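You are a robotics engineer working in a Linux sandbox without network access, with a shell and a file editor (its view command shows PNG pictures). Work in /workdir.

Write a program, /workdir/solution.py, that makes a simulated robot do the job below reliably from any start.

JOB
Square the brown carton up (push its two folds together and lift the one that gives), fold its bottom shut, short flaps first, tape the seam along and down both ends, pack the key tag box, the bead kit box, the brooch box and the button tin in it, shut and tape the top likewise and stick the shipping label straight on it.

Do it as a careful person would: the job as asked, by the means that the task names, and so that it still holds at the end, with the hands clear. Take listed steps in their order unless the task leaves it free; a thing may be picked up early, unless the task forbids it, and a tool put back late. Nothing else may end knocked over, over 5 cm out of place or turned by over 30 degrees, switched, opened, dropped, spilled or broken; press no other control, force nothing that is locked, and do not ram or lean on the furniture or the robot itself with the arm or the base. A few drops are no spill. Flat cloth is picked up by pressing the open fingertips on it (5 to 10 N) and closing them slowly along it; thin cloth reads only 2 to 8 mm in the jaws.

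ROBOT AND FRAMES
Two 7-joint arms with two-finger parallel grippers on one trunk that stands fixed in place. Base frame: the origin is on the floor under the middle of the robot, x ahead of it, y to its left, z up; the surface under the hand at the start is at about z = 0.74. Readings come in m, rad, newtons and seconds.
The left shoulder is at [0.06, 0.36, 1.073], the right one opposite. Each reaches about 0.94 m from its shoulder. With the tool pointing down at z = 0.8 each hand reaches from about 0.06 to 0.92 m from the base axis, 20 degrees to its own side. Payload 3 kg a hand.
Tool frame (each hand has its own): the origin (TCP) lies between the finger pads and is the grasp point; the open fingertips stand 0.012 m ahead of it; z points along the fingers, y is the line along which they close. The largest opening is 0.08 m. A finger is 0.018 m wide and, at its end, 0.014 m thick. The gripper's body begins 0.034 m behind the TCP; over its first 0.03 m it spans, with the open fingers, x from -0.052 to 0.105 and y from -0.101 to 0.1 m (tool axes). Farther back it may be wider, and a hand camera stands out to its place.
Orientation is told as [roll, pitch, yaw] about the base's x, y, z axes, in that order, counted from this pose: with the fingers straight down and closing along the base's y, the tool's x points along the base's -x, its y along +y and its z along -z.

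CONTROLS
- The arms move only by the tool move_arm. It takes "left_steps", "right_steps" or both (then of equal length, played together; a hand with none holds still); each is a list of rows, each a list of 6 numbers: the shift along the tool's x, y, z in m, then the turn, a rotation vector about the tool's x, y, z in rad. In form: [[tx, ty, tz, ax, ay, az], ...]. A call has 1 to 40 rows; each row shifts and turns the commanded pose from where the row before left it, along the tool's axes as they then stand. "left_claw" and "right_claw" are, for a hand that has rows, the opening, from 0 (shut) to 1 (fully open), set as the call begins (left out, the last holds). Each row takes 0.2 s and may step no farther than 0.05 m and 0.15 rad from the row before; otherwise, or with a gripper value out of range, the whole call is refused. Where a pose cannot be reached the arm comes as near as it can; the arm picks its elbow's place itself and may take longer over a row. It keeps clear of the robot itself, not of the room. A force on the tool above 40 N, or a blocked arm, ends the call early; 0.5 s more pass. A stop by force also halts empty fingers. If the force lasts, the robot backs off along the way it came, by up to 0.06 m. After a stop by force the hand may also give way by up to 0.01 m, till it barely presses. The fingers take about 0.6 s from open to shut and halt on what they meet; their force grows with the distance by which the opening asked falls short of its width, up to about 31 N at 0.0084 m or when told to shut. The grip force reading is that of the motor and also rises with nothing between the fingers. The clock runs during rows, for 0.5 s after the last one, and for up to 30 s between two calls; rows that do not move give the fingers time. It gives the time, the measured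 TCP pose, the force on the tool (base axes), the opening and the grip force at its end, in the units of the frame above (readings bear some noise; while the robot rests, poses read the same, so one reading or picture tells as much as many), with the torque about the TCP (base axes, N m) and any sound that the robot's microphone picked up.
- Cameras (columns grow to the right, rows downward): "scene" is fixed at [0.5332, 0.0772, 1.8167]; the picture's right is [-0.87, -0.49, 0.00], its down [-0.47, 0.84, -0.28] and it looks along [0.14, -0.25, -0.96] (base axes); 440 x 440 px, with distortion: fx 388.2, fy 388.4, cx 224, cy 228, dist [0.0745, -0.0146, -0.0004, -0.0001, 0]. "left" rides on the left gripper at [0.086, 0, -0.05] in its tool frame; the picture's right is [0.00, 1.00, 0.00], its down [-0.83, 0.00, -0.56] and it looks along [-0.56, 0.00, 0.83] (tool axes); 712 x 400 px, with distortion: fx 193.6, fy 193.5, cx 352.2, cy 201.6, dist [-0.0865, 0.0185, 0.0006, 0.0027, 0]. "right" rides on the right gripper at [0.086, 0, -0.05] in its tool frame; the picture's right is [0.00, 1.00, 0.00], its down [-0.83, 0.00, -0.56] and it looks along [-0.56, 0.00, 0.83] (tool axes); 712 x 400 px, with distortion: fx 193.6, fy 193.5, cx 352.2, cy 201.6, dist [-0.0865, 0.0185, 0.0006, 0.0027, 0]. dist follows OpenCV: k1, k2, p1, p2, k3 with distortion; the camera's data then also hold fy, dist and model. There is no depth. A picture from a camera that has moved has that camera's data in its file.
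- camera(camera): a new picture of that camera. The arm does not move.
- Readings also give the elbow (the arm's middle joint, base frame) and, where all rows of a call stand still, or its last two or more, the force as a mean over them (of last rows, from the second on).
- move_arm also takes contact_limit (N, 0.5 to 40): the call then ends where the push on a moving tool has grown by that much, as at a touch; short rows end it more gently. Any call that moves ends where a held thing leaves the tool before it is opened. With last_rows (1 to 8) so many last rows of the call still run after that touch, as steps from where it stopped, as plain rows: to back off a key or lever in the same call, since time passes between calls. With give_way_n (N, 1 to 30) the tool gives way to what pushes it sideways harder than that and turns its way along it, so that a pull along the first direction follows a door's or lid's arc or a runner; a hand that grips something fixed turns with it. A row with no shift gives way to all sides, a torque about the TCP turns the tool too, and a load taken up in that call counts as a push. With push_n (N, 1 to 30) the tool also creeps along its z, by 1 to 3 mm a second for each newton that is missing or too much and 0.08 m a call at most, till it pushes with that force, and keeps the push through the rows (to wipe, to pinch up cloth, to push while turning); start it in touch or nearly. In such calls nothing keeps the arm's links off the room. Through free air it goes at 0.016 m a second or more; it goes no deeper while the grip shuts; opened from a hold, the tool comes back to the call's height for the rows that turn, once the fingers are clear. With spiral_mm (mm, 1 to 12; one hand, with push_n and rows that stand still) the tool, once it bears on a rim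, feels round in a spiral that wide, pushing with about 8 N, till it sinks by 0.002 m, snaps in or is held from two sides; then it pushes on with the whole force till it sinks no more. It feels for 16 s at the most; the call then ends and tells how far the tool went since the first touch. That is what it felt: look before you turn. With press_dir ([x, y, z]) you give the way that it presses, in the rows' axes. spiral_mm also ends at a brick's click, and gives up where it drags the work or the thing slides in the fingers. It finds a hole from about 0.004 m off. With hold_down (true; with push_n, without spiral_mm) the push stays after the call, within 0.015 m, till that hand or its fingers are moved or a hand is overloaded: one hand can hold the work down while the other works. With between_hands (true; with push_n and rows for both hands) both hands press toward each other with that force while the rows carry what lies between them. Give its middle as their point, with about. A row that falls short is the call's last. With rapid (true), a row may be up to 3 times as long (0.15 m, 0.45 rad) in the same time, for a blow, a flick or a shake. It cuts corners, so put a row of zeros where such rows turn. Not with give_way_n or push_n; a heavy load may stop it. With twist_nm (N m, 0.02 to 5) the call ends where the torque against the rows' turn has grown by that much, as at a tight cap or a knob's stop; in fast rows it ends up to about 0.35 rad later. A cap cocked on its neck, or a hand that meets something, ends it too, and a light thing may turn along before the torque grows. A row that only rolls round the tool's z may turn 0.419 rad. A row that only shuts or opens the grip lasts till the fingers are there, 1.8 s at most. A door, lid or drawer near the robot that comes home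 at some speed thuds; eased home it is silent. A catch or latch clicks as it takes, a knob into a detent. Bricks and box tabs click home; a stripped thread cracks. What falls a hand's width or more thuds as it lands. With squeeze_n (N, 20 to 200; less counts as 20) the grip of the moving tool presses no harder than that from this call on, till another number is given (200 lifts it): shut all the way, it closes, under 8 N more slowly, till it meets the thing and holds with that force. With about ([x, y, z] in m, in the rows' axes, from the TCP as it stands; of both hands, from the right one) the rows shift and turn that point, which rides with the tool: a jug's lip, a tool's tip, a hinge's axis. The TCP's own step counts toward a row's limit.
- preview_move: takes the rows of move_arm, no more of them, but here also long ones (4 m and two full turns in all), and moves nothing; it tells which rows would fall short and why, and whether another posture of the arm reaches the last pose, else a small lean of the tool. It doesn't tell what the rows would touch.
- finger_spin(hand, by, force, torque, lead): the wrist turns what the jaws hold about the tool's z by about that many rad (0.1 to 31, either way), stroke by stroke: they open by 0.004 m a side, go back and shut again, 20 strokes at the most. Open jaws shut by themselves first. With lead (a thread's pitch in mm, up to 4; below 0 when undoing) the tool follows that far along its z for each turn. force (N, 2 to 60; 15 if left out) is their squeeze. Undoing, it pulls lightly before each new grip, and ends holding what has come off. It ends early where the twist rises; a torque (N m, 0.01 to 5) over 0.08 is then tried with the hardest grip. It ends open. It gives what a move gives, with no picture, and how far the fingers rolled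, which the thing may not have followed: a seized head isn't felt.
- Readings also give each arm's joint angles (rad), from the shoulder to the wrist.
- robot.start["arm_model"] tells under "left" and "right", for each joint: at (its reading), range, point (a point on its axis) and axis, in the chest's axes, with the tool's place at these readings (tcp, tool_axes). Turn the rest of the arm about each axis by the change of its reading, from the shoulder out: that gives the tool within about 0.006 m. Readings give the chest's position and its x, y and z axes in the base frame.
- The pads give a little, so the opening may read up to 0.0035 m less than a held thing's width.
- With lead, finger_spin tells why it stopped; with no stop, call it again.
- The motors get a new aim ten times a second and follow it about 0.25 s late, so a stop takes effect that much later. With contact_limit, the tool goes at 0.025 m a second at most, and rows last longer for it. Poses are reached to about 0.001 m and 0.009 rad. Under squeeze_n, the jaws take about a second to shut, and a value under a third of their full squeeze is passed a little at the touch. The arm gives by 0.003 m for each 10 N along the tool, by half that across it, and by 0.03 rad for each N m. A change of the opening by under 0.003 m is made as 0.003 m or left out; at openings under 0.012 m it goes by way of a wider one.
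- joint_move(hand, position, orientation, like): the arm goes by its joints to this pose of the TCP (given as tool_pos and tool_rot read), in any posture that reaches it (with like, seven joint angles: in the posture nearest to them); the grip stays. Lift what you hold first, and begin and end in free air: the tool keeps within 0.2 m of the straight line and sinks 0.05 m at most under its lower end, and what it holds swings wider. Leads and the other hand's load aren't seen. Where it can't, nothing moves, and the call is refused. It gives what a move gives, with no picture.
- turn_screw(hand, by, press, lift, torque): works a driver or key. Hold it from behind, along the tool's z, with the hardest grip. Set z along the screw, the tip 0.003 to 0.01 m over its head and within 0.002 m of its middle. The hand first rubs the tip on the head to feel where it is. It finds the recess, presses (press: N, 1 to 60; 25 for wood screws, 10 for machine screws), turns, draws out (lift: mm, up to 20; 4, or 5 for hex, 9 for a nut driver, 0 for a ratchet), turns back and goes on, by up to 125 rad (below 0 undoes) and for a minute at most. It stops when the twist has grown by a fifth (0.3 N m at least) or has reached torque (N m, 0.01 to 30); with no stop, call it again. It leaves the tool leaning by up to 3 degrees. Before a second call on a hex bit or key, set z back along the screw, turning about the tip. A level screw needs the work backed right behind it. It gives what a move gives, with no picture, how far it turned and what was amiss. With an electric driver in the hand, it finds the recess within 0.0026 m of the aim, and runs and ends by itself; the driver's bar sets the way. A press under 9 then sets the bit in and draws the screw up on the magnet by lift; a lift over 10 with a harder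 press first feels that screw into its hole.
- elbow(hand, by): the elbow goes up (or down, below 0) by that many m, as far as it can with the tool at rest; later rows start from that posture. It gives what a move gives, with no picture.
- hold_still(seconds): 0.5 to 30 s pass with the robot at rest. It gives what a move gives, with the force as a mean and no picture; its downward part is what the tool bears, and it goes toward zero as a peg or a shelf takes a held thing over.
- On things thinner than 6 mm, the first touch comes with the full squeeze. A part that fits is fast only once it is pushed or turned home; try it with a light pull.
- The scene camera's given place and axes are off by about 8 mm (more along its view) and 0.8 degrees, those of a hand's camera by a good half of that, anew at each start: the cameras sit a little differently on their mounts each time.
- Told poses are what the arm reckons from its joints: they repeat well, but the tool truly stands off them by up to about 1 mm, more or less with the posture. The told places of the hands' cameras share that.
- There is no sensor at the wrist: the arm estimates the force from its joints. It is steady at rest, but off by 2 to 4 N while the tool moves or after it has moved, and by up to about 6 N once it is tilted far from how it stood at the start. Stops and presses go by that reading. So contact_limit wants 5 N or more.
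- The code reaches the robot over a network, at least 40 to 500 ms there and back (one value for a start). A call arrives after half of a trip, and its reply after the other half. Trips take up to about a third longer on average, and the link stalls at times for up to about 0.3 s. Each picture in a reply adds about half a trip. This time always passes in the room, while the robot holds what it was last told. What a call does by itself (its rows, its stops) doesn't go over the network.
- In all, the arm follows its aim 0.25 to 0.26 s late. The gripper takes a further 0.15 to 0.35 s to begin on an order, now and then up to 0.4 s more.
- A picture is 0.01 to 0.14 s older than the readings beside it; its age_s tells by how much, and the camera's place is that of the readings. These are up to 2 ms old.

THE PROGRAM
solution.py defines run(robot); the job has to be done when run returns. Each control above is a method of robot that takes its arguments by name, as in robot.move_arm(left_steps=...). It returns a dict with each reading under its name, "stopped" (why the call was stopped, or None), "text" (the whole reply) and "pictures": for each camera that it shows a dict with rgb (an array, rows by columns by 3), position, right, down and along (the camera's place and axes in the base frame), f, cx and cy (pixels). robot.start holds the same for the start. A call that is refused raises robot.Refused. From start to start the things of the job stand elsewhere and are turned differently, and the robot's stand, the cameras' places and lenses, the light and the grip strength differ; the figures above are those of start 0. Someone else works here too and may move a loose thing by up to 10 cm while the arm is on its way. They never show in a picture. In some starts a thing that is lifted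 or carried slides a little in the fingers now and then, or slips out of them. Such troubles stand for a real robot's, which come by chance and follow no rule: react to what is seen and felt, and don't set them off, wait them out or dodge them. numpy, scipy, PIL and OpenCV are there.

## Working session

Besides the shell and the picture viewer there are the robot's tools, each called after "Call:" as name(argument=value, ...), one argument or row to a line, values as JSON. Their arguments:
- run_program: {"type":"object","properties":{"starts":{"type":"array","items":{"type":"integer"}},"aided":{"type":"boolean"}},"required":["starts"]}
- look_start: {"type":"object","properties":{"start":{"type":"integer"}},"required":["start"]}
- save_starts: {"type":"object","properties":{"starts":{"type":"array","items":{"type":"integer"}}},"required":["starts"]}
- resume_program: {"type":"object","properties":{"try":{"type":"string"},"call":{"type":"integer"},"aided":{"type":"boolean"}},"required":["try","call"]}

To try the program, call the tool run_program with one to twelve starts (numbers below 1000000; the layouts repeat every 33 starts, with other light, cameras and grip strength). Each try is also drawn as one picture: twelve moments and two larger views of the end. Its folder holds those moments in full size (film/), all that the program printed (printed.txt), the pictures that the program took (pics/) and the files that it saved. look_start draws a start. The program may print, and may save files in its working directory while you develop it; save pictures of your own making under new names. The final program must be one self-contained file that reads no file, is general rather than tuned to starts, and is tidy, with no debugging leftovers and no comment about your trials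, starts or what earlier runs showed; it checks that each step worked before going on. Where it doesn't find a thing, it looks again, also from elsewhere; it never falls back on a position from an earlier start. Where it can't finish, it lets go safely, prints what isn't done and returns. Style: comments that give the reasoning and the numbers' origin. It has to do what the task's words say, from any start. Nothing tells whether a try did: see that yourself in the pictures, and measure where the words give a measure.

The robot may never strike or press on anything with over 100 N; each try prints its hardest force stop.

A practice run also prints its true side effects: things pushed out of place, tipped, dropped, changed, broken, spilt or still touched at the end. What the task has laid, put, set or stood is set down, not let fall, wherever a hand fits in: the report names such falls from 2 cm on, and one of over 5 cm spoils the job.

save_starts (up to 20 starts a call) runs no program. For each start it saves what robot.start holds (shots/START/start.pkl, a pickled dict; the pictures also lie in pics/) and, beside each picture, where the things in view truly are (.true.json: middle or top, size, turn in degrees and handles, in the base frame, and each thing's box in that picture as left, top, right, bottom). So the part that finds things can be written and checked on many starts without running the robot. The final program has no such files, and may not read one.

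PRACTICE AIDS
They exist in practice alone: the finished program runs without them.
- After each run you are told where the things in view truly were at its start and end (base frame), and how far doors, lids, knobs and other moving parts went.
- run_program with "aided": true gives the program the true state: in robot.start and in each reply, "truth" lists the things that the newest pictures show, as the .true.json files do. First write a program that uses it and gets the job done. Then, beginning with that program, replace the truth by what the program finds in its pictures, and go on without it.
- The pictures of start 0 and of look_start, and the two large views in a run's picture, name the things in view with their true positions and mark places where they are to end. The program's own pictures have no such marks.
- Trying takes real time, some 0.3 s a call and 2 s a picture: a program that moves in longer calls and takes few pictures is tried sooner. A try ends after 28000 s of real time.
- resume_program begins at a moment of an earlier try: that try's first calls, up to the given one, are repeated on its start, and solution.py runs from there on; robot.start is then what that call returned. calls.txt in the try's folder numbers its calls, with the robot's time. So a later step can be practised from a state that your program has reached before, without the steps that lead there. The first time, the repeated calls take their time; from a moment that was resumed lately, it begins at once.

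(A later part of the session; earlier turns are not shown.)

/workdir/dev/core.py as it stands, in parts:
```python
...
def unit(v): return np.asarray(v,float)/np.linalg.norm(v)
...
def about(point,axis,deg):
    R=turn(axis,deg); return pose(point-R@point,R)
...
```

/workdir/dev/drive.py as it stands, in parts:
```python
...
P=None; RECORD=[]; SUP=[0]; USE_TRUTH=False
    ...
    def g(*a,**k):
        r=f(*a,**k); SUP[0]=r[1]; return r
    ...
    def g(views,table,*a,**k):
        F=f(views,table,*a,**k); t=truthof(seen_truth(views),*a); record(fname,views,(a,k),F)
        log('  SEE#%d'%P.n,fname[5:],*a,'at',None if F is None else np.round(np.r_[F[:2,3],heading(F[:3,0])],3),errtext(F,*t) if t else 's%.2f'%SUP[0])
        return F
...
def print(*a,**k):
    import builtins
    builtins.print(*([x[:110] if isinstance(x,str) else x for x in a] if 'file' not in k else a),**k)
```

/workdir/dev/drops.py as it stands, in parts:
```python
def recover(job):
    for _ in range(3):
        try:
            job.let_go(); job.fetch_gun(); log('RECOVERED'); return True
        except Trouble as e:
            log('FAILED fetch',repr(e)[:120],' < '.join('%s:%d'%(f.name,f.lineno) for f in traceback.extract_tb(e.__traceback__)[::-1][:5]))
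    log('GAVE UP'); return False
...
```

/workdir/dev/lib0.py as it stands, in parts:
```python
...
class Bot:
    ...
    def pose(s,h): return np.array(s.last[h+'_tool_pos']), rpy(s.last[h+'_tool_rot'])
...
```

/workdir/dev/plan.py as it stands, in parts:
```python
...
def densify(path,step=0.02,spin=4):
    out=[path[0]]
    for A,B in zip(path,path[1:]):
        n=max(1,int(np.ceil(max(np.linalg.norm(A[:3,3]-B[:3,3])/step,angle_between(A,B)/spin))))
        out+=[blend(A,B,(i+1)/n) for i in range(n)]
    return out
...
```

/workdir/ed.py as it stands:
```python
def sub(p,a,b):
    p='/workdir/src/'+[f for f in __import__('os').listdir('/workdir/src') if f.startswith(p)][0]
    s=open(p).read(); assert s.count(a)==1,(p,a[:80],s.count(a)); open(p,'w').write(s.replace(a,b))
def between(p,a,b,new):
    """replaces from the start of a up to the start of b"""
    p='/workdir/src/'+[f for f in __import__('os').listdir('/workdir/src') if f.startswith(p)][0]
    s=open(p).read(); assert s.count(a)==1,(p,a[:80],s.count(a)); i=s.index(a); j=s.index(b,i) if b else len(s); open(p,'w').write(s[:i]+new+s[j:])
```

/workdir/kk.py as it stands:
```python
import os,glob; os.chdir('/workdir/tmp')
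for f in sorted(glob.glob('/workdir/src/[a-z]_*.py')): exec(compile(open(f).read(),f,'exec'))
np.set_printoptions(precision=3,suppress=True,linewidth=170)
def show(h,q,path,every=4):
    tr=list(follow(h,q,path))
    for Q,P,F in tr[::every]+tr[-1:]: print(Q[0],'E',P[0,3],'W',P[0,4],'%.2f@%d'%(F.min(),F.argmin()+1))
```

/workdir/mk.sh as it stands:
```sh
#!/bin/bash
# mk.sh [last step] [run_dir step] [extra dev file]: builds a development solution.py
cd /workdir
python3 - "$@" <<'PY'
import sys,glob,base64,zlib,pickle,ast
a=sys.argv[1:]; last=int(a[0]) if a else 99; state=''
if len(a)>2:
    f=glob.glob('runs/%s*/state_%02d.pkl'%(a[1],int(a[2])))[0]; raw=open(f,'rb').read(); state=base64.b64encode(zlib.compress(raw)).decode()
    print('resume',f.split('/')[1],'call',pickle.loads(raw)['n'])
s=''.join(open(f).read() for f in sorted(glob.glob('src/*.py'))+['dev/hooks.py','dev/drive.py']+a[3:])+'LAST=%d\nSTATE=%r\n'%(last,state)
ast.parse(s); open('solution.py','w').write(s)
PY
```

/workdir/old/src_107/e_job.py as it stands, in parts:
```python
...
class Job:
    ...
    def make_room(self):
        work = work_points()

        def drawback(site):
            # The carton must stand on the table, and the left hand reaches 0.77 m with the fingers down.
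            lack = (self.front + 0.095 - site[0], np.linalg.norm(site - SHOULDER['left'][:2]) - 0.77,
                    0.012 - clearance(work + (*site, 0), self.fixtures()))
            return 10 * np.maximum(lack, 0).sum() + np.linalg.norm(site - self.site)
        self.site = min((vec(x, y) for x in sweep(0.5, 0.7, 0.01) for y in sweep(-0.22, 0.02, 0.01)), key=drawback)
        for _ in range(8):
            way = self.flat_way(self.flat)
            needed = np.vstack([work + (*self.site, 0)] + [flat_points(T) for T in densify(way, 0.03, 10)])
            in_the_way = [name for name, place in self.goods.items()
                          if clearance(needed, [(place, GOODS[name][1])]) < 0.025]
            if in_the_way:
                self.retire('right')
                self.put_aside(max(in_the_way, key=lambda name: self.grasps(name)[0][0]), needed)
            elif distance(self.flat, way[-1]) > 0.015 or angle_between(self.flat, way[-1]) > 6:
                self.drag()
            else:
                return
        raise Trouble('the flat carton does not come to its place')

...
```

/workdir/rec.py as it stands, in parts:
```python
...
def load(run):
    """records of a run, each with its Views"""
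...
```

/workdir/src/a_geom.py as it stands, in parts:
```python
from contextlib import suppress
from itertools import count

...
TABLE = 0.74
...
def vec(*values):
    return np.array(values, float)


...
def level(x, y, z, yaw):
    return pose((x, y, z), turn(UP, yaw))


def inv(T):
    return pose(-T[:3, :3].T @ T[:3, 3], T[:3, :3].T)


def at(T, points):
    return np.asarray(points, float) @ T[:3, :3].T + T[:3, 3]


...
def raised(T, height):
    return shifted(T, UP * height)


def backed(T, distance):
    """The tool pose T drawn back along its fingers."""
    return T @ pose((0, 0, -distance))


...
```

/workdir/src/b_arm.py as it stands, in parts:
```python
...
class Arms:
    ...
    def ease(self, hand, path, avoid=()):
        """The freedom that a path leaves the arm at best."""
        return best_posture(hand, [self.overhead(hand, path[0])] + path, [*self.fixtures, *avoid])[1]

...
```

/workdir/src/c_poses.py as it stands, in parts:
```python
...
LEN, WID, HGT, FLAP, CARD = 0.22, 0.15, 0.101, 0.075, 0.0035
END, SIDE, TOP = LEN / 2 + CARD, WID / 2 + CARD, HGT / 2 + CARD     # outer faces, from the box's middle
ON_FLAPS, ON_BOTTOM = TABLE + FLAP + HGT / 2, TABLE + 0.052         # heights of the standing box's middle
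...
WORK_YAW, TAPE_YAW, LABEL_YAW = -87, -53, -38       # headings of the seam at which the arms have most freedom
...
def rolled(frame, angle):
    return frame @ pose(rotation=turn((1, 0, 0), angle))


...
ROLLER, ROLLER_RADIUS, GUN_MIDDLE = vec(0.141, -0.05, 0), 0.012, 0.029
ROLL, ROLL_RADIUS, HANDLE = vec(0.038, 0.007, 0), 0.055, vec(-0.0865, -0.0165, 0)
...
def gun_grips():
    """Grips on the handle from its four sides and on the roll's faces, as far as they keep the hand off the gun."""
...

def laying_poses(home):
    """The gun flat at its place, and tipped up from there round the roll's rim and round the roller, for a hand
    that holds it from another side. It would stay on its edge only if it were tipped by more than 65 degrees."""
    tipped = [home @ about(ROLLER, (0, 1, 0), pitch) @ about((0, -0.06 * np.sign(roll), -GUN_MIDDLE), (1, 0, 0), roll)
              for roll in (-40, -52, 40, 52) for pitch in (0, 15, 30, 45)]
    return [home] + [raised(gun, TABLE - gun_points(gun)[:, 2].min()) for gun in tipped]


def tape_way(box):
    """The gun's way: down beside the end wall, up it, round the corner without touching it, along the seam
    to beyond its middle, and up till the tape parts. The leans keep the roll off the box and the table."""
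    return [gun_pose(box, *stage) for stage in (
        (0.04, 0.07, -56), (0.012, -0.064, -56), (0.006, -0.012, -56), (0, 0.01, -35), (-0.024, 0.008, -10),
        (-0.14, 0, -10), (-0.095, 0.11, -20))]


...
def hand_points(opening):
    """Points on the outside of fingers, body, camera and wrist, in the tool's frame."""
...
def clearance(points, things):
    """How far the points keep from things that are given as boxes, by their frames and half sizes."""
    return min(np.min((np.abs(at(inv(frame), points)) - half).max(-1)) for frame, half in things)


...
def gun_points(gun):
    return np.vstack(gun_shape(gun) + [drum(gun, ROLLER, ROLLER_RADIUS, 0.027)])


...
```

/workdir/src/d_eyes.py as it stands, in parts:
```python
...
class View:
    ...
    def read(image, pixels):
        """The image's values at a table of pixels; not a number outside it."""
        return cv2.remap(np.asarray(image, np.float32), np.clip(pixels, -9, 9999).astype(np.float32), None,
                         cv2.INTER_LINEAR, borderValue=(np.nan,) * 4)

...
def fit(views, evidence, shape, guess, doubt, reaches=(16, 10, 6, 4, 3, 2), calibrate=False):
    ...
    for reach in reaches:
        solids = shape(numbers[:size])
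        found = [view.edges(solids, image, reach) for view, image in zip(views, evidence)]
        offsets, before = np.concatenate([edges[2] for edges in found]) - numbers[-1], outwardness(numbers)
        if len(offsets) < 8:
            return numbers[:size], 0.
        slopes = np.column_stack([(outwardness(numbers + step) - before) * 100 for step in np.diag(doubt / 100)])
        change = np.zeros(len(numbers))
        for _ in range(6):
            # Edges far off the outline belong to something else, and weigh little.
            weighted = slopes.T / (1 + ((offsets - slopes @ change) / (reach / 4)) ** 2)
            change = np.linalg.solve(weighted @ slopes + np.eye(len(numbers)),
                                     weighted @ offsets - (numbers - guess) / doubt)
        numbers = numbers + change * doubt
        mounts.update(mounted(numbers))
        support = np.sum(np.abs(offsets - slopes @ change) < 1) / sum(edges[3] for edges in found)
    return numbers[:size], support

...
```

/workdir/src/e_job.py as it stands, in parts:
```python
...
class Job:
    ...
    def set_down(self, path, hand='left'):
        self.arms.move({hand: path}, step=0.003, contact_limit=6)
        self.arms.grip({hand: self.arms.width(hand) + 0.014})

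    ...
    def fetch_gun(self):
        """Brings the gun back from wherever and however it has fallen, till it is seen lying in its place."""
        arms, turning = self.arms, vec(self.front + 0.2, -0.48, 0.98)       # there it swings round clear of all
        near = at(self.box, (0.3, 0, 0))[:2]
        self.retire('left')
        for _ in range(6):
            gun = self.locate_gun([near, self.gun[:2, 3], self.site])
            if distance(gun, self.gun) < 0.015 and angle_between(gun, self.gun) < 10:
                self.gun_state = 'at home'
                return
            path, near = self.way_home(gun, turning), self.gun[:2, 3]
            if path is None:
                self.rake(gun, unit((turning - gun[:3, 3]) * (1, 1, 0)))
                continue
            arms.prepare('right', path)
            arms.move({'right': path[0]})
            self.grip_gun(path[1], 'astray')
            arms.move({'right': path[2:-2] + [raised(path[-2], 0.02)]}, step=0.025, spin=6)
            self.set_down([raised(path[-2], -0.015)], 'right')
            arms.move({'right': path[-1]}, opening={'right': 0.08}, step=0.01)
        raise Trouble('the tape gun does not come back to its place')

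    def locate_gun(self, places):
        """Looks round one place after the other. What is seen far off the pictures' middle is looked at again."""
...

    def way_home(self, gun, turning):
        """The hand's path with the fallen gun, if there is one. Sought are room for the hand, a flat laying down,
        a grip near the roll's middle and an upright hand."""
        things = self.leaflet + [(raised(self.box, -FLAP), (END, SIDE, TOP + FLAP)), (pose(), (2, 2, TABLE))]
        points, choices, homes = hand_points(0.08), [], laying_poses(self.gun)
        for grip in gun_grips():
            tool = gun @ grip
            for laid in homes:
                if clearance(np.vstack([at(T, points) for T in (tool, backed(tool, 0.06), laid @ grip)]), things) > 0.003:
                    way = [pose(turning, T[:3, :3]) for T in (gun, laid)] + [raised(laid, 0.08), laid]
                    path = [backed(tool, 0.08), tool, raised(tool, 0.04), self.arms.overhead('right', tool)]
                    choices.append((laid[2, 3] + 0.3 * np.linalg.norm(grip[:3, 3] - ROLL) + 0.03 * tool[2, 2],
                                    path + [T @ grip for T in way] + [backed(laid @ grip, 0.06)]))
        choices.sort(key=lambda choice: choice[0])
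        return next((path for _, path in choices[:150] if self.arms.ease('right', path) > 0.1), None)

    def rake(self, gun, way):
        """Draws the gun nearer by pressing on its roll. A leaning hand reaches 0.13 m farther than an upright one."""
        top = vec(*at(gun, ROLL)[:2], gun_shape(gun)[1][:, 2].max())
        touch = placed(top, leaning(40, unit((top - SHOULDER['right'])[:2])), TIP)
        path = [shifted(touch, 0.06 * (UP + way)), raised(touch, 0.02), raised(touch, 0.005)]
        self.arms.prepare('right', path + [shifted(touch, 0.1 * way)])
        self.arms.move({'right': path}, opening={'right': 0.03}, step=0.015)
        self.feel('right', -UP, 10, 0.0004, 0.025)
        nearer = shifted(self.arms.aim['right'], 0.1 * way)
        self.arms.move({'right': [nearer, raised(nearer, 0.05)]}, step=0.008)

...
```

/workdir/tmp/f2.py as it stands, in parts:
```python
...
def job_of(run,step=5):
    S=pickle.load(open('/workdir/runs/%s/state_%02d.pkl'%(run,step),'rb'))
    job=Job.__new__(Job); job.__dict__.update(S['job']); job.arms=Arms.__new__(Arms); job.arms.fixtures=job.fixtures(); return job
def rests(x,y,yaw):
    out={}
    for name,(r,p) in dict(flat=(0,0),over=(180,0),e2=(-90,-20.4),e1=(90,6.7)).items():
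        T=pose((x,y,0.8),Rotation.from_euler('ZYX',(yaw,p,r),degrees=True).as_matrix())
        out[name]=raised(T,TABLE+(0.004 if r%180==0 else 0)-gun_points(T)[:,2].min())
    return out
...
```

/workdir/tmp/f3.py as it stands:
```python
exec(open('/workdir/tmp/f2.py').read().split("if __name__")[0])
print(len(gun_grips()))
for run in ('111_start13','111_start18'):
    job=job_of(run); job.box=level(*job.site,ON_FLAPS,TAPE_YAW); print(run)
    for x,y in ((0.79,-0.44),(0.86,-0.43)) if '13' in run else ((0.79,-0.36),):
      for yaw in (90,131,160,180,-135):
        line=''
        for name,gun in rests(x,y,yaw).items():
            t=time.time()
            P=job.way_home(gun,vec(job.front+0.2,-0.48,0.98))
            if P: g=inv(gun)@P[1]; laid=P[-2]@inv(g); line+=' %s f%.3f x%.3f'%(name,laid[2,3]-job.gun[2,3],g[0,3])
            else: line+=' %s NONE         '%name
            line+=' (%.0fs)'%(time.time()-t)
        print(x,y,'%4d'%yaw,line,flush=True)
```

```bash
cd /workdir && grep -vE "^#|box at" runs/113_start13/log.txt | cut -c1-180; grep -E "^#.*(passed its|thud|heard)" runs/113_start13/log.txt | cut -c1-150
```

```text
  SEE#264 fallen [0.835 -0.431 0.788] ypr [137 -21 -91] s0.65 true ([0.835, -0.431, 0.789], 136.0, 90)
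  SEE#273 fallen [0.835 -0.432 0.787] ypr [138 -21 -93] s0.64 true ([0.835, -0.431, 0.789], 136.0, 90)
  PLAN grip [0.044 -0.028 0] z [-0.17 0.98 -0] laid ypr [0 0 -52]
  SEE#295 fallen [0.642 -0.55 0.769] ypr [29 -0 -2] s0.76 true ([0.642, -0.55, 0.769], 29.0, 0)
  PLAN grip [-0.045 -0.016 0] z [0 0 -1] laid ypr [0 0 -0]
  SEE#317 fallen [0.638 -0.556 0.768] ypr [12 0 -1] s0.73 true ([0.637, -0.557, 0.769], 11.0, 0)
RECOVERED
DROP -1 0.4 call 317
  SEE#346 gun at [0.636 -0.556 12.367] e -0.8 0.9 1.4 s0.78
  SEE#372 fallen [0.614 -0.417 0.765] ypr [27 -2 176] s0.49 true ([0.614, -0.415, 0.767], 28.0, 176)
  SEE#383 fallen [0.614 -0.416 0.766] ypr [27 -3 -179] s0.61 true ([0.614, -0.415, 0.767], 28.0, 176)
  PLAN grip [-0.07 -0.016 -0] z [0.47 0 0.88] laid ypr [-0 45 -52]
  SEE#406 fallen [0.583 -0.614 0.788] ypr [24 -20 -89] s0.56 true ([0.582, -0.613, 0.789], 24.0, 90)
  PLAN grip [0.032 -0.028 0] z [0.17 0.98 0] laid ypr [0 0 -40]
  SEE#427 fallen [0.629 -0.549 0.768] ypr [14 0 -1] s0.72 true ([0.628, -0.55, 0.769], 13.0, 0)
RECOVERED
DROP 5 0.6 call 427
  SEE#442 gun at [0.627 -0.549 14.3] e -0.7 1.2 1.3 s0.76
  SEE#446 gun at [0.628 -0.549 14.29] e -0.5 1.3 1.3 s0.81
FAILED drop Slipped('what was held has left the hand')
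  SEE#469 fallen [0.775 -0.408 0.791] ypr [131 -22 -92] s0.66 true ([0.776, -0.407, 0.789], 130.0, 90)
  PLAN grip [0.044 -0.028 0] z [-0.17 0.98 -0] laid ypr [0 0 -52]
FAILED fetch Slipped('what was held has left the hand') arrive:305 < move:290 < fetch_gun:1604 < recover:1964
  SEE#489 fallen NONE s0.59 true ([0.551, -0.26, 0.767], 30.0, 176)
  SEE#500 fallen [0.549 -0.26 0.766] ypr [30 -3 -178] s0.55 true ([0.551, -0.26, 0.767], 30.0, 176)
  SEE#512 fallen [0.55 -0.261 0.766] ypr [29 -3 -179] s0.67 true ([0.551, -0.26, 0.767], 30.0, 176)
  PLAN grip [-0.07 -0.017 0] z [-0 0 1] laid ypr [0 45 40]
FAILED fetch Trouble('stopped in row 3 (right hand): the arm was blocked (hand on something outside); the commanded pose is now the m arrive:307 < move:290 < fetch_gun:1606 < recov
  SEE#537 fallen NONE s0.16 true ([0.607, -0.638, 0.789], 19.0, 90)
  SEE#548 fallen [0.608 -0.638 0.788] ypr [20 -20 -89] s0.58 true ([0.607, -0.638, 0.789], 19.0, 90)
  PLAN grip [0.032 -0.028 0] z [0.17 0.98 -0] laid ypr [0 0 -40]
  SEE#570 fallen [0.632 -0.544 0.768] ypr [11 0 -1] s0.73 true ([0.632, -0.544, 0.769], 10.0, 0)
RECOVERED
DROP 3 0.5 call 570
  SEE#599 gun at [0.631 -0.543 10.904] e -1.2 0.9 0.9 s0.73
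  SEE#602 gun at [0.631 -0.543 10.939] e -0.8 0.8 0.9 s0.76
  SEE#628 fallen [0.806 -0.407 0.79] ypr [139 -22 -92] s0.65 true ([0.807, -0.405, 0.789], 138.0, 90)
  PLAN grip [0.044 -0.028 -0] z [-0.17 0.98 0] laid ypr [0 0 -52]
  SEE#651 fallen [0.643 -0.557 0.768] ypr [29 1 0] s0.72 true ([0.642, -0.557, 0.769], 28.0, 0)
  PLAN grip [-0.045 -0.016 0] z [-0 0 -1] laid ypr [0 0 -0]
  SEE#673 fallen [0.638 -0.555 0.768] ypr [12 0 -1] s0.70 true ([0.637, -0.555, 0.769], 11.0, 0)
RECOVERED
DROP 6 0.8 call 673
  SEE#688 gun at [0.636 -0.555 12.421] e -0.7 0.4 1.4 s0.75
  SEE#711 fallen [0.774 -0.371 0.785] ypr [-49 -8 93] s0.75 true ([0.775, -0.371, 0.786], -49.0, 90)
  PLAN grip [0.044 0.042 -0] z [-0.17 -0.98 -0] laid ypr [0 0 40]
FAILED fetch Slipped('what was held has left the hand') arrive:305 < move:290 < fetch_gun:1604 < recover:1964
  SEE#732 fallen [0.622 -0.474 0.786] ypr [-47 -22 -88] s0.43 true ([0.622, -0.474, 0.786], -47.0, 90)
  SEE#743 fallen [0.621 -0.473 0.787] ypr [-47 -23 -86] s0.50 true ([0.622, -0.474, 0.786], -47.0, 90)
  PLAN grip [0.032 -0.028 -0] z [0.17 0.98 -0] laid ypr [0 0 -40]
FAILED fetch Slipped('what was held has left the hand') arrive:305 < move:290 < fetch_gun:1604 < recover:1964
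  SEE#761 fallen [0.623 -0.478 0.787] ypr [-49 -22 -87] s0.50 true ([0.623, -0.478, 0.786], -48.0, 90)
  SEE#771 fallen [0.622 -0.478 0.787] ypr [-49 -24 -85] s0.50 true ([0.623, -0.478, 0.786], -48.0, 90)
  PLAN grip [0.044 -0.028 -0] z [-0.17 0.98 -0] laid ypr [0 0 -52]
  SEE#793 fallen [0.64 -0.534 0.771] ypr [11 -2 175] s0.60 true ([0.641, -0.528, 0.767], 11.0, 175)
  PLAN grip [-0.07 -0.016 0] z [-0 0 1] laid ypr [0 45 40]
FAILED fetch Trouble('stopped in row 4 (right hand): the arm was blocked (hand on something outside); the commanded pose is now the m arrive:307 < move:290 < fetch_gun:1606 < recov
GAVE UP
#354 t845  R [0.72 -0.412 1.077] F[-0.7 1.3 0.4] w0.0798 >> heard: thud
#452 t1090  R [0.694 -0.293 1.086] F[-0.6 1.8 0.4] w0.0000 >> heard: rip, snap | stopped in row 18 (right hand): the held thing left the tool; the com
#476 t1154  R [0.671 -0.506 0.948] F[-0.9 2.1 0.5] w0.0232 >> heard: thud | stopped in row 40 (right hand): the held thing left the tool; the commande
#610 t1475  R [0.723 -0.328 1.038] F[0.7 1.4 1.1] w0.0794 >> heard: thud
#696 t1694  R [0.614 -0.195 1.188] F[-0.1 1.5 0.6] w0.0798 >> heard: rip, snap, rip
#698 t1698  L [0.475 -0.022 1.009] F[0.7 0.9 -0.8] w0.0802 >> heard: snap, thud
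#719 t1747  R [0.644 -0.505 1.026] F[-1 0.8 -0.4] w0.0403 >> heard: thud | stopped in row 19 (right hand): the held thing left the tool; the commanded
#750 t1818  R [0.632 -0.488 1.085] F[-1.5 1 -0.8] w0.0217 >> heard: thud | stopped in row 11 (right hand): the held thing left the tool; the commanded
```

```bash
cd /workdir && python3 - <<'E'
exec(open('/workdir/ed.py').read())
between('c','def laying_poses(home):','def tape_way','''def laying_poses(home):
    """The gun flat at its place, and tipped up from there round the roll's rim and round the roller, for a hand
    that holds it from another side. Tipped by less than 65 degrees it sinks flat; on its edge it is half way."""
    tipped = [home @ about(ROLLER, (0, 1, 0), pitch) @ about((0, -0.06 * np.sign(roll), -GUN_MIDDLE), (1, 0, 0), roll)
              for roll in (-40, -52, -85, 40, 52) for pitch in (0, 15, 30)]
    return [home] + [raised(gun, TABLE - gun_points(gun)[:, 2].min()) for gun in tipped]


''')
sub('e',"vec(self.front + 0.2, -0.48, 0.98)       # there it swings round clear of all","vec(self.front + 0.2, -0.48)     # there it swings round clear of all")
sub('e',"self.rake(gun, unit((turning - gun[:3, 3]) * (1, 1, 0)))","self.rake(gun, vec(*unit(turning - gun[:2, 3]), 0))")
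between('e','    def way_home(self, gun, turning):','    def rake','''    def way_home(self, gun, turning):
        """The hand's path with the fallen gun, if there is one. It is carried low unless something is in the way."""
        things = self.leaflet + [(raised(self.box, -FLAP), (END, SIDE, TOP + FLAP)), (pose(), (2, 2, TABLE))]

        def room(tools):
            return clearance(np.vstack([at(T, hand_points(0.08)) for T in tools]), things)

        def drawback(choice):
            # Best are a flat laying down, a grip near the roll's middle and an upright hand.
            grip, laid = choice
            return (laid[2, 3] + 0.05 * (laid[2, 2] < 0.3) + 0.3 * np.linalg.norm(grip[:3, 3] - ROLL)
                    + 0.03 * (gun @ grip)[2, 2])
        choices = [(grip, laid) for grip in gun_grips() for laid in laying_poses(self.gun) if (laid @ grip)[2, 2] < 0
                   and room([backed(T @ grip, back) for T in (gun, laid) for back in (0, 0.06)]) > 0.003]
        for grip, laid in sorted(choices, key=drawback)[:100]:
            for height in (max(gun[2, 3], laid[2, 3]) + 0.04, 1.02):
                way = [pose((*place, height), T[:3, :3])
                       for place, T in ((gun[:2, 3], gun), (turning, gun), (turning, laid), (laid[:2, 3], laid))]
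                path = [backed(gun @ grip, 0.08)] + [T @ grip for T in [gun, *way, laid]] + [backed(laid @ grip, 0.06)]
                free = min(room(densify(path[2:-2])), clearance(np.vstack([gun_points(T) for T in densify(way)]), things))
                if free > -0.005 and self.arms.ease('right', path) > 0.1:
                    return path
        return None

''')
s=open('tmp/f3.py').read().replace("vec(job.front+0.2,-0.48,0.98)","vec(job.front+0.2,-0.48)").replace("((0.79,-0.44),(0.86,-0.43)) if","((0.79,-0.44),(0.62,-0.42),(0.55,-0.29)) if").replace("(90,131,160,180,-135)","(-50,30,131,180)").replace("x%.3f'%(name,laid[2,3]-job.gun[2,3],g[0,3])","t%2.0f h%.2f'%(name,laid[2,3]-job.gun[2,3],np.degrees(np.arccos(laid[2,2])),(P[3]@inv(g))[2,3])").replace("NONE         ","NONE            ")
open('tmp/f3.py','w').write(s)
E
timeout 570 python3 tmp/f3.py
```

```text
54
111_start13
0.79 -0.44  -50  flat f0.000 t 0 h0.81 (1s) over f0.053 t86 h1.02 (2s) e2 f0.030 t40 h0.84 (1s) e1 f0.032 t40 h0.86 (1s)
0.79 -0.44   30  flat f0.000 t 0 h0.81 (1s) over f0.044 t85 h1.02 (2s) e2 f0.030 t40 h0.84 (1s) e1 f0.032 t40 h0.86 (1s)
0.79 -0.44  131  flat f0.000 t 0 h0.81 (1s) over NONE             (4s) e2 f0.035 t52 h0.84 (2s) e1 f0.032 t40 h0.86 (1s)
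0.79 -0.44  180  flat f0.000 t 0 h0.81 (1s) over NONE             (1s) e2 f0.035 t52 h0.84 (2s) e1 f0.032 t40 h1.02 (1s)
0.62 -0.42  -50  flat f0.000 t 0 h0.81 (1s) over f0.053 t86 h1.02 (1s) e2 f0.030 t40 h1.02 (1s) e1 f0.032 t40 h0.86 (1s)
0.62 -0.42   30  flat f0.000 t 0 h0.81 (1s) over f0.053 t86 h0.86 (2s) e2 f0.030 t40 h0.84 (1s) e1 f0.032 t40 h0.86 (1s)
0.62 -0.42  131  flat f0.000 t 0 h0.81 (1s) over NONE             (3s) e2 f0.030 t40 h0.84 (1s) e1 f0.032 t40 h0.86 (1s)
0.62 -0.42  180  flat f0.000 t 0 h0.81 (1s) over NONE             (3s) e2 f0.030 t40 h0.84 (1s) e1 f0.032 t40 h1.02 (1s)
0.55 -0.29  -50  flat NONE             (1s) over NONE             (1s) e2 f0.035 t52 h0.84 (1s) e1 f0.032 t40 h0.86 (1s)
0.55 -0.29   30  flat f0.000 t 0 h1.02 (1s) over NONE             (2s) e2 f0.030 t40 h0.84 (1s) e1 f0.036 t52 h0.86 (1s)
0.55 -0.29  131  flat f0.000 t 0 h1.02 (1s) over NONE             (2s) e2 f0.030 t40 h0.84 (1s) e1 f0.036 t52 h0.86 (1s)
0.55 -0.29  180  flat NONE             (1s) over NONE             (2s) e2 NONE             (3s) e1 f0.032 t40 h1.02 (1s)
111_start18
0.79 -0.36  -50  flat f0.000 t 0 h1.02 (1s) over NONE             (1s) e2 NONE             (1s) e1 f0.067 t42 h1.02 (1s)
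0.79 -0.36   30  flat NONE             (4s) over NONE             (1s) e2 f0.030 t40 h1.02 (1s) e1 NONE             (2s)
0.79 -0.36  131  flat NONE             (1s) over NONE             (1s) e2 NONE             (1s) e1 f0.032 t40 h0.86 (1s)
0.79 -0.36  180  flat NONE             (1s) over NONE             (1s) e2 NONE             (1s) e1 NONE             (2s)
```

```bash
cd /workdir && python3 - <<'E'
exec(open('/workdir/ed.py').read())
between('c','def laying_poses(home):','def tape_way','''def laying_poses(home):
    """The gun flat at its place, and tipped up from there round the roll's rim and round the roller, for a hand
    that holds it from another side. Tipped by less than 65 degrees it sinks flat. On its edge or upside down it
    is at least where the hand has room to go on."""
    tipped = [home @ about(ROLLER, (0, 1, 0), pitch) @ about((0, -0.06 * np.sign(roll), -GUN_MIDDLE), (1, 0, 0), roll)
              for roll in (-40, -52, -85, 40, 52) for pitch in (0, 15, 30)]
    return [home, rolled(home, 180)] + [raised(gun, TABLE - gun_points(gun)[:, 2].min()) for gun in tipped]


''')
sub('e','''            return (laid[2, 3] + 0.05 * (laid[2, 2] < 0.3) + 0.3 * np.linalg.norm(grip[:3, 3] - ROLL)
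                    + 0.03 * (gun @ grip)[2, 2])''','''            return laid[2, 3] - 0.1 * laid[2, 2] + 0.3 * np.linalg.norm(grip[:3, 3] - ROLL) + 0.03 * (gun @ grip)[2, 2]''')
sub('e',"sorted(choices, key=drawback)[:100]:","sorted(choices, key=drawback):")
E
head -30 tmp/g1.py; ls tmp/*.pkl tmp/*.json 2>/dev/null
```

```text
exec(open('/workdir/kk.py').read())
import pickle
S=pickle.load(open('/workdir/runs/109_start4/state_05.pkl','rb'))
job=Job.__new__(Job); job.__dict__.update(S['job'])
job.box=level(0.533,-0.096,ON_FLAPS,-52.4); gun=level(0.596,-0.573,TABLE+GUN_MIDDLE,11.1); tool=gun@GUN_GRIP
fx=job.fixtures()
for way in job.ways_to_tape(gun):
    path=[Arms.overhead('right',raised(tool,0.17)),raised(tool,0.17),tool]+way+[tool]
    q,e=best_posture('right',path,fx); print(q,round(e,2), rehearse('right',vec(0.9,-0.7,-1.3,2.29,-0.6,0.71,-3.4),path,fx))
way=job.ways_to_tape(gun)[0]
path=[Arms.overhead('right',raised(tool,0.17)),raised(tool,0.17),tool]+way+[tool]
show('right',vec(0.9,-0.7,-1.3,2.29,-0.6,0.71,-3.4),path,12)
def sig(hand,Q):
    R,p,places,d=chain(hand,Q); J=np.concatenate([np.cross(d,p[:,None]-places),0.3*d],2); return np.linalg.svd(J,compute_uv=False)[:,-1]
print()
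for way in job.ways_to_tape(gun)[::2]:
    path=[Arms.overhead('right',raised(tool,0.17)),raised(tool,0.17),tool]+way+[tool]
    Q=postures('right',path[0],96); Q=Q[freedom('right',Q).min(1)>-0.1]
    tr=list(follow('right',Q,path,fx)); least=np.min([f.min(1) for _,_,f in tr],0); which=np.min([f for _,_,f in tr],0).argmin(1); s=np.min([sig('right',q) for q,_,_ in tr],0)
    for q,l,w,x in zip(Q,least,which,s):
        if l>-0.05 or abs(q[6]+3.3)<0.3 and q[1]<0: print(q,'%.2f@%d %.3f'%(l,w+1,x))
    print()
```

```bash
cd /workdir && head -14 tmp/g2.py; cat > tmp/f6.py <<'E'
exec(open('/workdir/tmp/f2.py').read().split("if __name__")[0])
import json
job=job_of('111_start13')
for s in range(33):
    T={}
    for c in ('scene','left','right'):
        T.update({t['name']:t for t in json.load(open('/workdir/shots/%d/pics/000_%s.true.json'%(s,c)))['things']})
    if 'red tape gun' not in T: continue
    g=T['red tape gun']; job.gun=level(*g['centre'],g['yaw']); job.front=0.42+(g['centre'][0]-0.637); job.box=level(job.front+0.13,-0.11,ON_FLAPS,TAPE_YAW); job.leaflet=[]; job.arms.fixtures=[]
    line=''
    for name,gun in rests(*g['centre'][:2],g['yaw']).items():
        if name in('flat',): continue
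        t=time.time(); P=job.way_home(gun,vec(job.front+0.2,-0.48))
        if P: gr=inv(gun)@P[1]; laid=P[-2]@inv(gr); line+=' %s f%.3f t%3.0f h%.2f'%(name,laid[2,3]-job.gun[2,3],np.degrees(np.arccos(laid[2,2])),(P[3]@inv(gr))[2,3])
        else: line+=' %s NONE             '%name
        line+=' (%.0fs)'%(time.time()-t)
    print(s,g['centre'][:2],g['yaw'],line,flush=True)
E
timeout 570 python3 tmp/f6.py
```

```text
exec(open('/workdir/kk.py').read())
import pickle,time,json
# ease of the gun's ways on all layouts, with the neighbour rule
job=Job.__new__(Job)
for s in range(0,33):
    T={}
    for f in glob.glob('/workdir/shots/%d/pics/*.true.json'%s):
        d=json.load(open(f))
        for t in (d if isinstance(d,list) else d.get('things',[])): T[t['name']]=t
    if 'red tape gun' not in T: print(s,'no gun'); continue
    g=T['red tape gun']; gun=level(*g['centre'][:2],TABLE+GUN_MIDDLE,g['yaw']); tool=gun@GUN_GRIP; out='%d %s %d'%(s,np.round(g['centre'][:2],2),g['yaw'])
    for site,z in (((0.55,-0.1),ON_FLAPS),((0.62,-0.11),ON_BOTTOM)):
        job.box=level(*site,z,-53)
        out+=' | '+' '.join('%5.2f'%best_posture('right',[Arms.overhead('right',raised(tool,0.17)),raised(tool,0.17),tool]+way+[tool])[1] for way in job.ways_to_tape(gun))
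1 [0.682, -0.465] 4.0  over f0.000 t180 h0.81 (3s) e2 f0.030 t 40 h0.84 (1s) e1 f0.032 t 40 h0.86 (1s)
3 [0.67, -0.445] 17.0  over f0.044 t 85 h1.02 (1s) e2 f0.030 t 40 h0.84 (1s) e1 f0.032 t 40 h0.86 (1s)
4 [0.596, -0.574] 10.0  over f0.044 t 85 h1.02 (2s) e2 f0.030 t 40 h0.84 (1s) e1 f0.032 t 40 h0.86 (1s)
5 [0.711, -0.383] 10.0  over f0.053 t 86 h1.02 (2s) e2 f0.030 t 40 h0.84 (1s) e1 f0.032 t 40 h0.86 (1s)
7 [0.69, -0.386] 27.0  over f0.044 t 85 h0.85 (1s) e2 f0.030 t 40 h0.84 (1s) e1 f0.032 t 40 h0.86 (1s)
9 [0.641, -0.468] 16.0  over f0.000 tnan h0.81 (3s) e2 f0.030 t 40 h0.84 (1s) e1 f0.032 t 40 h0.86 (1s)
16 [0.678, -0.543] 6.0  over f0.044 t 85 h1.02 (1s) e2 f0.030 t 40 h0.84 (1s) e1 f0.032 t 40 h0.86 (1s)
18 [0.639, -0.456] 10.0  over f0.053 t 86 h1.02 (2s) e2 f0.030 t 40 h0.84 (1s) e1 f0.032 t 40 h0.86 (1s)
20 [0.639, -0.506] 10.0  over f0.044 t 85 h1.02 (1s) e2 f0.030 t 40 h0.84 (1s) e1 f0.032 t 40 h0.86 (1s)
22 [0.658, -0.61] 15.0  over f0.044 t 85 h1.02 (1s) e2 f0.030 t 40 h0.84 (1s) e1 f0.032 t 40 h0.86 (1s)
24 [0.689, -0.485] 23.0  over f0.044 t 85 h1.02 (1s) e2 f0.030 t 40 h0.84 (1s) e1 f0.032 t 40 h0.86 (1s)/workdir/tmp/f6.py:14: RuntimeWarning: invalid value encountered in arccos
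  if P: gr=inv(gun)@P[1]; laid=P[-2]@inv(gr); line+=' %s f%.3f t%3.0f h%.2f'%(name,laid[2,3]-job.gun[2,3],np.degrees(np.arccos(laid[2,2])),(P[3]@inv(gr))[2,3])
```

```bash
cd /workdir && cat > tmp/f7.py <<'E'
exec(open('/workdir/tmp/f2.py').read().split("if __name__")[0])
job=job_of('111_start13'); job.arms.fixtures=[]
pts=hand_points(0.08)
for x in (0.58,0.72):
  for yaw in (-60,-30,0,30,60,90,-120,-90):
    home=level(x,-0.48,TABLE+GUN_MIDDLE,yaw); gun=rolled(home,180); line=''
    for roll,pitch in ((-85,15),(-85,30),(-52,30),(85,15),(85,30)):
        laid=home @ about(ROLLER, (0, 1, 0), pitch) @ about((0, -0.06 * np.sign(roll), -GUN_MIDDLE), (1, 0, 0), roll); laid=raised(laid,TABLE-gun_points(laid)[:,2].min())
        best=-9
        for grip in gun_grips():
            if (laid@grip)[2,2]<0 and min(at(backed(T@grip,b),pts)[:,2].min() for T in (gun,laid) for b in (0,0.06))>TABLE+0.003:
                h=laid[2,3]+0.07; way=[pose((*T[:2,3],h),T[:3,:3]) for T in (gun,laid)]
                best=max(best,job.arms.ease('right',[backed(gun@grip,0.08)]+[T@grip for T in [gun,*way,laid]]+[backed(laid@grip,0.06)]))
        line+='  %d/%d %5.2f'%(roll,pitch,best)
    print(x,'%4d'%yaw,line,flush=True)
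E
timeout 570 python3 tmp/f7.py
```

```text
0.58  -60   -85/15  0.16  -85/30  0.03  -52/30 -0.08  85/15 -9.00  85/30  0.59
0.58  -30   -85/15 -0.26  -85/30 -0.32  -52/30 -0.64  85/15 -9.00  85/30  0.32
0.58    0   -85/15 -0.01  -85/30 -0.26  -52/30 -0.26  85/15 -9.00  85/30  0.30
0.58   30   -85/15  0.12  -85/30  0.19  -52/30 -0.05  85/15 -9.00  85/30 -0.03
0.58   60   -85/15  0.27  -85/30  0.07  -52/30 -0.65  85/15 -9.00  85/30  0.62
0.58   90   -85/15  0.23  -85/30  0.29  -52/30 -0.62  85/15 -9.00  85/30  0.84
0.58 -120   -85/15  0.61  -85/30  0.69  -52/30  0.37  85/15 -9.00  85/30  0.69
0.58  -90   -85/15  0.63  -85/30  0.61  -52/30  0.22  85/15 -9.00  85/30  0.74
0.72  -60   -85/15 -0.14  -85/30  0.08  -52/30 -0.10  85/15 -9.00  85/30  0.61
0.72  -30   -85/15 -0.12  -85/30 -0.01  -52/30 -0.40  85/15 -9.00  85/30  0.68
0.72    0   -85/15 -0.06  -85/30  0.14  -52/30 -0.12  85/15 -9.00  85/30  0.55
0.72   30   -85/15  0.12  -85/30  0.12  -52/30  0.01  85/15 -9.00  85/30  0.06
0.72   60   -85/15 -0.33  -85/30 -0.45  -52/30 -1.07  85/15 -9.00  85/30  0.67
0.72   90   -85/15 -9.00  -85/30 -9.00  -52/30 -9.00  85/15 -9.00  85/30  0.67
0.72 -120   -85/15  0.37  -85/30  0.50  -52/30 -9.00  85/15 -9.00  85/30 -9.00
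0.72  -90   -85/15  0.59  -85/30  0.59  -52/30  0.37  85/15 -9.00  85/30  0.39
```

```bash
cd /workdir && python3 - <<'E'
exec(open('/workdir/ed.py').read())
between('c','def laying_poses(home):','def tape_way','''def laying_poses(home, spare):
    """The gun flat at home, or tipped up from there round the roll's rim and round the roller, for a hand that holds
    it from another side: tipped by less than 65 degrees, it sinks flat. One that lies upside down is first stood on
    its edge at the spare place, or at least brought there."""
    tipped = [frame @ about(ROLLER, (0, 1, 0), pitch) @ about((0, -0.06 * np.sign(roll), -GUN_MIDDLE), (1, 0, 0), roll)
              for frame, roll in ((home, -40), (home, -52), (home, 40), (home, 52), (spare, -85)) for pitch in (0, 15, 30)]
    return [home, rolled(spare, 180)] + [raised(gun, TABLE - gun_points(gun)[:, 2].min()) for gun in tipped]


''')
sub('e',"""        arms, turning = self.arms, vec(self.front + 0.2, -0.48)     # there it swings round clear of all
        near = at(self.box, (0.3, 0, 0))[:2]
""","""        arms, near = self.arms, at(self.box, (0.3, 0, 0))[:2]
        # Here it swings round clear of everything, and at this heading the arm can tip it up farthest.
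        spare = level(self.front + 0.2, -0.48, TABLE + GUN_MIDDLE, -90)
""")
sub('e',"self.way_home(gun, turning), self.gun[:2, 3]","self.way_home(gun, spare), spare[:2, 3]")
sub('e',"vec(*unit(turning - gun[:2, 3]), 0)","unit((spare - gun)[:3, 3] * (1, 1, 0))")
sub('e',"def way_home(self, gun, turning):","def way_home(self, gun, spare):")
sub('e',"""        choices = [(grip, laid) for grip in gun_grips() for laid in laying_poses(self.gun) if (laid @ grip)[2, 2] < 0
                   and room(""","""        choices = [(grip, laid) for grip, laid in product(gun_grips(), laying_poses(self.gun, spare))
                   if (laid @ grip)[2, 2] < 0
                   and room(""")
sub('e',"""                way = [pose((*place, height), T[:3, :3])
                       for place, T in ((gun[:2, 3], gun), (turning, gun), (turning, laid), (laid[:2, 3], laid))]""",
"""                way = [pose((*place[:2, 3], height), T[:3, :3])
                       for place, T in ((gun, gun), (spare, gun), (spare, laid), (laid, laid))]""")
sub('e',"""            path, near = self.way_home(gun, spare), spare[:2, 3]
            if path is None:
""","""            path, near = self.way_home(gun, spare), spare[:2, 3]
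            if path is None:
""")
sub('e',"""            self.set_down([raised(path[-2], -0.015)], 'right')
""","""            self.set_down([raised(path[-2], -0.015)], 'right')
            near = (path[-2] @ inv(path[1]) @ gun)[:2, 3]
""")
sub('a',"from itertools import count","from itertools import count, product")
for f in ('f3','f6'):
    s=open('tmp/%s.py'%f).read().replace("vec(job.front+0.2,-0.48)","level(job.front+0.2,-0.48,TABLE+GUN_MIDDLE,-90)").replace("np.arccos(laid[2,2])","np.arccos(np.clip(laid[2,2],-1,1))").replace("t%2.0f","t%3.0f")
    open('tmp/%s.py'%f,'w').write(s)
s=open('tmp/f6.py').read().replace("    for name,gun in rests(*g['centre'][:2],g['yaw']).items():","    sp=rests(job.front+0.2,-0.48,-90)\n    for name,gun in (('over',rests(*g['centre'][:2],g['yaw'])['over']),('sover',sp['over']),('se2',sp['e2']),('sflat',sp['flat'])):")
open('tmp/f6.py','w').write(s)
E
(timeout 500 python3 tmp/f6.py > tmp/o6.txt &  timeout 500 python3 tmp/f3.py; wait; cat tmp/o6.txt)
```

```text
54
111_start13
0.79 -0.44  -50  flat f0.000 t  0 h0.81 (0s) over f0.044 t 85 h0.85 (1s) e2 f0.030 t 40 h0.84 (1s) e1 f0.032 t 40 h0.86 (0s)
0.79 -0.44   30  flat f0.000 t  0 h0.81 (0s) over f0.000 t180 h0.81 (2s) e2 f0.030 t 40 h0.84 (1s) e1 f0.032 t 40 h0.86 (0s)
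0.79 -0.44  131  flat f0.000 t  0 h0.81 (0s) over f0.000 t180 h0.81 (2s) e2 f0.035 t 52 h0.84 (2s) e1 f0.032 t 40 h0.86 (1s)
0.79 -0.44  180  flat f0.000 t  0 h0.81 (1s) over f-0.000 t180 h0.81 (0s) e2 f0.035 t 52 h0.84 (2s) e1 f0.032 t 40 h1.02 (1s)
0.62 -0.42  -50  flat f0.000 t  0 h0.81 (0s) over f0.053 t 86 h1.02 (0s) e2 f0.030 t 40 h1.02 (1s) e1 f0.032 t 40 h0.86 (0s)
0.62 -0.42   30  flat f0.000 t  0 h0.81 (0s) over f0.000 t180 h0.81 (2s) e2 f0.030 t 40 h0.84 (1s) e1 f0.032 t 40 h0.86 (0s)
0.62 -0.42  131  flat f0.000 t  0 h0.81 (0s) over f0.044 t 85 h0.85 (1s) e2 f0.030 t 40 h0.84 (1s) e1 f0.032 t 40 h0.86 (1s)
0.62 -0.42  180  flat f0.000 t  0 h0.81 (0s) over f0.044 t 85 h0.85 (1s) e2 f0.030 t 40 h0.84 (1s) e1 f0.032 t 40 h1.02 (1s)
0.55 -0.29  -50  flat NONE             (0s) over NONE             (0s) e2 f0.035 t 52 h0.84 (1s) e1 f0.032 t 40 h0.86 (0s)
0.55 -0.29   30  flat f0.000 t  0 h1.02 (0s) over f0.000 t180 h1.02 (2s) e2 f0.030 t 40 h0.84 (0s) e1 f0.036 t 52 h0.86 (0s)
0.55 -0.29  131  flat f0.000 t  0 h1.02 (0s) over f0.044 t 85 h1.02 (1s) e2 f0.030 t 40 h0.84 (0s) e1 f0.036 t 52 h0.86 (1s)
0.55 -0.29  180  flat NONE             (0s) over NONE             (1s) e2 NONE             (2s) e1 f0.032 t 40 h1.02 (1s)
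111_start18
0.79 -0.36  -50  flat f0.000 t  0 h1.02 (0s) over NONE             (0s) e2 NONE             (0s) e1 f0.067 t 42 h1.02 (1s)
0.79 -0.36   30  flat NONE             (3s) over NONE             (1s) e2 f0.030 t 40 h1.02 (0s) e1 NONE             (2s)
0.79 -0.36  131  flat NONE             (0s) over NONE             (0s) e2 NONE             (0s) e1 f0.032 t 40 h0.86 (1s)
0.79 -0.36  180  flat NONE             (0s) over NONE             (0s) e2 NONE             (1s) e1 NONE             (1s)
1 [0.682, -0.465] 4.0  over f0.000 t180 h0.81 (2s) sover f0.054 t 58 h1.02 (0s) se2 f0.030 t 40 h0.84 (1s) sflat f0.000 t  0 h0.81 (0s)
3 [0.67, -0.445] 17.0  over f0.000 t180 h0.81 (2s) sover f0.054 t 58 h0.86 (0s) se2 f0.030 t 40 h0.84 (1s) sflat f0.000 t  0 h0.81 (0s)
4 [0.596, -0.574] 10.0  over f0.000 t180 h0.81 (2s) sover f0.053 t 86 h0.86 (1s) se2 f0.030 t 40 h0.84 (0s) sflat f0.000 t  0 h0.81 (0s)
5 [0.711, -0.383] 10.0  over f0.000 t180 h0.81 (2s) sover f0.054 t 58 h1.02 (0s) se2 f0.030 t 40 h0.84 (1s) sflat f0.000 t  0 h0.81 (0s)
7 [0.69, -0.386] 27.0  over f0.000 t180 h0.81 (2s) sover f0.054 t 58 h0.86 (0s) se2 f0.030 t 40 h0.84 (1s) sflat f0.000 t  0 h0.81 (0s)
9 [0.641, -0.468] 16.0  over f0.000 t180 h0.81 (2s) sover f0.054 t 58 h1.02 (0s) se2 f0.030 t 40 h0.84 (0s) sflat f0.000 t  0 h0.81 (0s)
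16 [0.678, -0.543] 6.0  over f0.000 t180 h0.81 (2s) sover f0.054 t 58 h1.02 (0s) se2 f0.030 t 40 h0.84 (1s) sflat f0.000 t  0 h0.81 (0s)
18 [0.639, -0.456] 10.0  over f0.000 t180 h0.81 (2s) sover f0.054 t 58 h1.02 (0s) se2 f0.030 t 40 h0.84 (0s) sflat f0.000 t  0 h0.81 (0s)
20 [0.639, -0.506] 10.0  over f0.000 t180 h0.81 (2s) sover f0.054 t 58 h1.02 (0s) se2 f0.030 t 40 h0.84 (0s) sflat f0.000 t  0 h0.81 (0s)
22 [0.658, -0.61] 15.0  over f0.000 t180 h0.81 (2s) sover f0.054 t 58 h1.02 (0s) se2 f0.030 t 40 h0.84 (1s) sflat f0.000 t  0 h0.81 (0s)
24 [0.689, -0.485] 23.0  over f0.000 t180 h0.81 (2s) sover f0.054 t 58 h0.86 (0s) se2 f0.030 t 40 h0.84 (1s) sflat f0.000 t  0 h0.81 (0s)
```

```bash
cd /workdir && python3 - <<'E'
exec(open('/workdir/ed.py').read())
sub('e',"""        for _ in range(6):
            gun = self.locate_gun(""","""        for _ in range(8):
            gun = self.locate_gun(""")
sub('e',"""            path, near = self.way_home(gun, spare), spare[:2, 3]
            if path is None:
                self.rake(gun, unit((spare - gun)[:3, 3] * (1, 1, 0)))
""","""            path = self.way_home(gun, spare)
            if path is None:
                self.rake(gun, unit((spare - gun)[:3, 3] * (1, 1, 0)))
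                near = self.arms.aim['right'][:2, 3]
""")
E
cat > dev/dA.py <<'E'
CALL=373; BOX=(0.547,-0.093,-52); DROPS=[(-1,0.4),(5,0.5),(1,0.9),(-1,0.2)]
E
sed -i 's/for _ in range(3):/for _ in range(5):/' dev/drops.py
./mk.sh 99 111_start18 5 dev/drops.py dev/dA.py
```

```text
resume 111_start18 call 176
```

Call:
resume_program(
  try="111_start18",
  call=373,
  aided=true,
)

```text
start 18: the program ran to its end; ended at 1428 s after 342 calls; force stops 0; side effects: none; picture: runs/114_start18/film.png
truly, at the start (base frame, m): key tag box middle [0.496, 0.105, 0.754], turned 123.0 degrees; brown carton inside top [0.709, -0.038, 0.818], turned -177.0 degrees; bead kit box middle [0.536, 0.214, 0.757], turned 97.0 degrees; brooch box middle [0.605, 0.191, 0.756], turned 95.0 degrees; button tin middle [0.641, 0.284, 0.754], turned -106.0 degrees; shipping label middle [0.76, 0.14, 0.815], turned -90.0 degrees; brown carton back top flap middle [0.566, -0.178, 0.751], turned to 0.0 degrees (shut 90.0, open 0.0); brown carton back wall middle [0.562, -0.089, 0.751], turned to 178.0 degrees (shut 90.0, open 0.0); brown carton back bottom flap middle [0.557, 0.0, 0.751], turned to 0.0 degrees (shut 90.0, open 0.0); brown carton right bottom flap middle [0.522, -0.006, 0.744], turned to -0.0 degrees (shut 90.0, open 0.0); brown carton front top flap middle [0.715, -0.171, 0.742], turned to 0.0 degrees (shut 90.0, open 0.0); label feeder middle [0.786, 0.14, 0.777], turned -90.0 degrees; brown carton left top flap middle [0.75, -0.165, 0.748], turned to 0.0 degrees (shut 90.0, open 0.0); brown carton left wall middle [0.746, -0.08, 0.748], turned to 2.0 degrees (shut 90.0, open 0.0); brown carton front bottom flap middle [0.707, 0.007,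 0.742], turned to 0.0 degrees (shut 90.0, open 0.0); red tape gun middle [0.639, -0.456, 0.769], turned 10.0 degrees
truly, at the end (base frame, m): brown carton middle [0.61, -0.045, 0.866], turned 128.0 degrees; key tag box middle [0.638, 0.381, 0.754], turned -180.0 degrees; brown carton inside top [0.549, -0.093, 0.911], turned 128.0 degrees; bead kit box middle [0.519, 0.439, 0.757], turned -180.0 degrees; brooch box middle [0.541, 0.34, 0.756], turned 90.0 degrees; button tin middle [0.641, 0.284, 0.754], turned -106.0 degrees; shipping label middle [0.76, 0.14, 0.815], turned -90.0 degrees; brown carton left bottom flap middle [0.594, -0.149, 0.913], turned to 90.6 degrees (shut 90.0, open 0.0); brown carton back bottom flap middle [0.516, -0.114, 0.917], turned to 90.3 degrees (shut 90.0, open 0.0); brown carton left wall middle [0.617, -0.179, 0.866], turned to 88.5 degrees (shut 90.0, open 0.0); brown carton back wall middle [0.486, -0.137, 0.866], turned to 91.5 degrees (shut 90.0, open 0.0); brown carton front bottom flap middle [0.58, -0.069, 0.917], turned to 90.3 degrees (shut 90.0, open 0.0); brown carton right bottom flap middle [0.502, -0.034, 0.913], turned to 90.0 degrees (shut 90.0, open 0.0); brown carton left top flap middle [0.617, -0.179, 0.782], turned to 0.7 degrees (shut 90.0, open 0.0); brown carton back top flap middle [0.486, -0.137, 0.778], turned to 0.0 degrees (shut 90.0, open 0.0); brown carton right wall middle [0.479, -0.003, 0.866], turned to 88.5 degrees (shut 90.0, open 0.0)
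truly, parts that move: brown carton back top flap turns from 90 (shut) to 0 (open) degrees: 0 at the start, -0.6 to 2.9 on the way, 0 at the end; brown carton back wall turns from 90 (shut) to 0 (open) degrees: 178 at the start, 45 to 178 on the way, 91.5 at the end; brown carton back bottom flap turns from 90 (shut) to 0 (open) degrees: 0 at the start, -1.3 to 90.3 on the way, 90.3 at the end; brown carton right bottom flap turns from 90 (shut) to 0 (open) degrees: -0 at the start, -0.1 to 148.7 on the way, 90 at the end; brown carton front top flap turns from 90 (shut) to 0 (open) degrees: 0 at the start, -0.7 to 1.8 on the way, 0 at the end; brown carton left top flap turns from 90 (shut) to 0 (open) degrees: 0 at the start, 0 to 0.7 on the way, 0.7 at the end; brown carton left wall turns from 90 (shut) to 0 (open) degrees: 2 at the start, 2 to 135 on the way, 88.5 at the end; brown carton front bottom flap turns from 90 (shut) to 0 (open) degrees: 0 at the start, 0 to 90.3 on the way, 90.3 at the end
```

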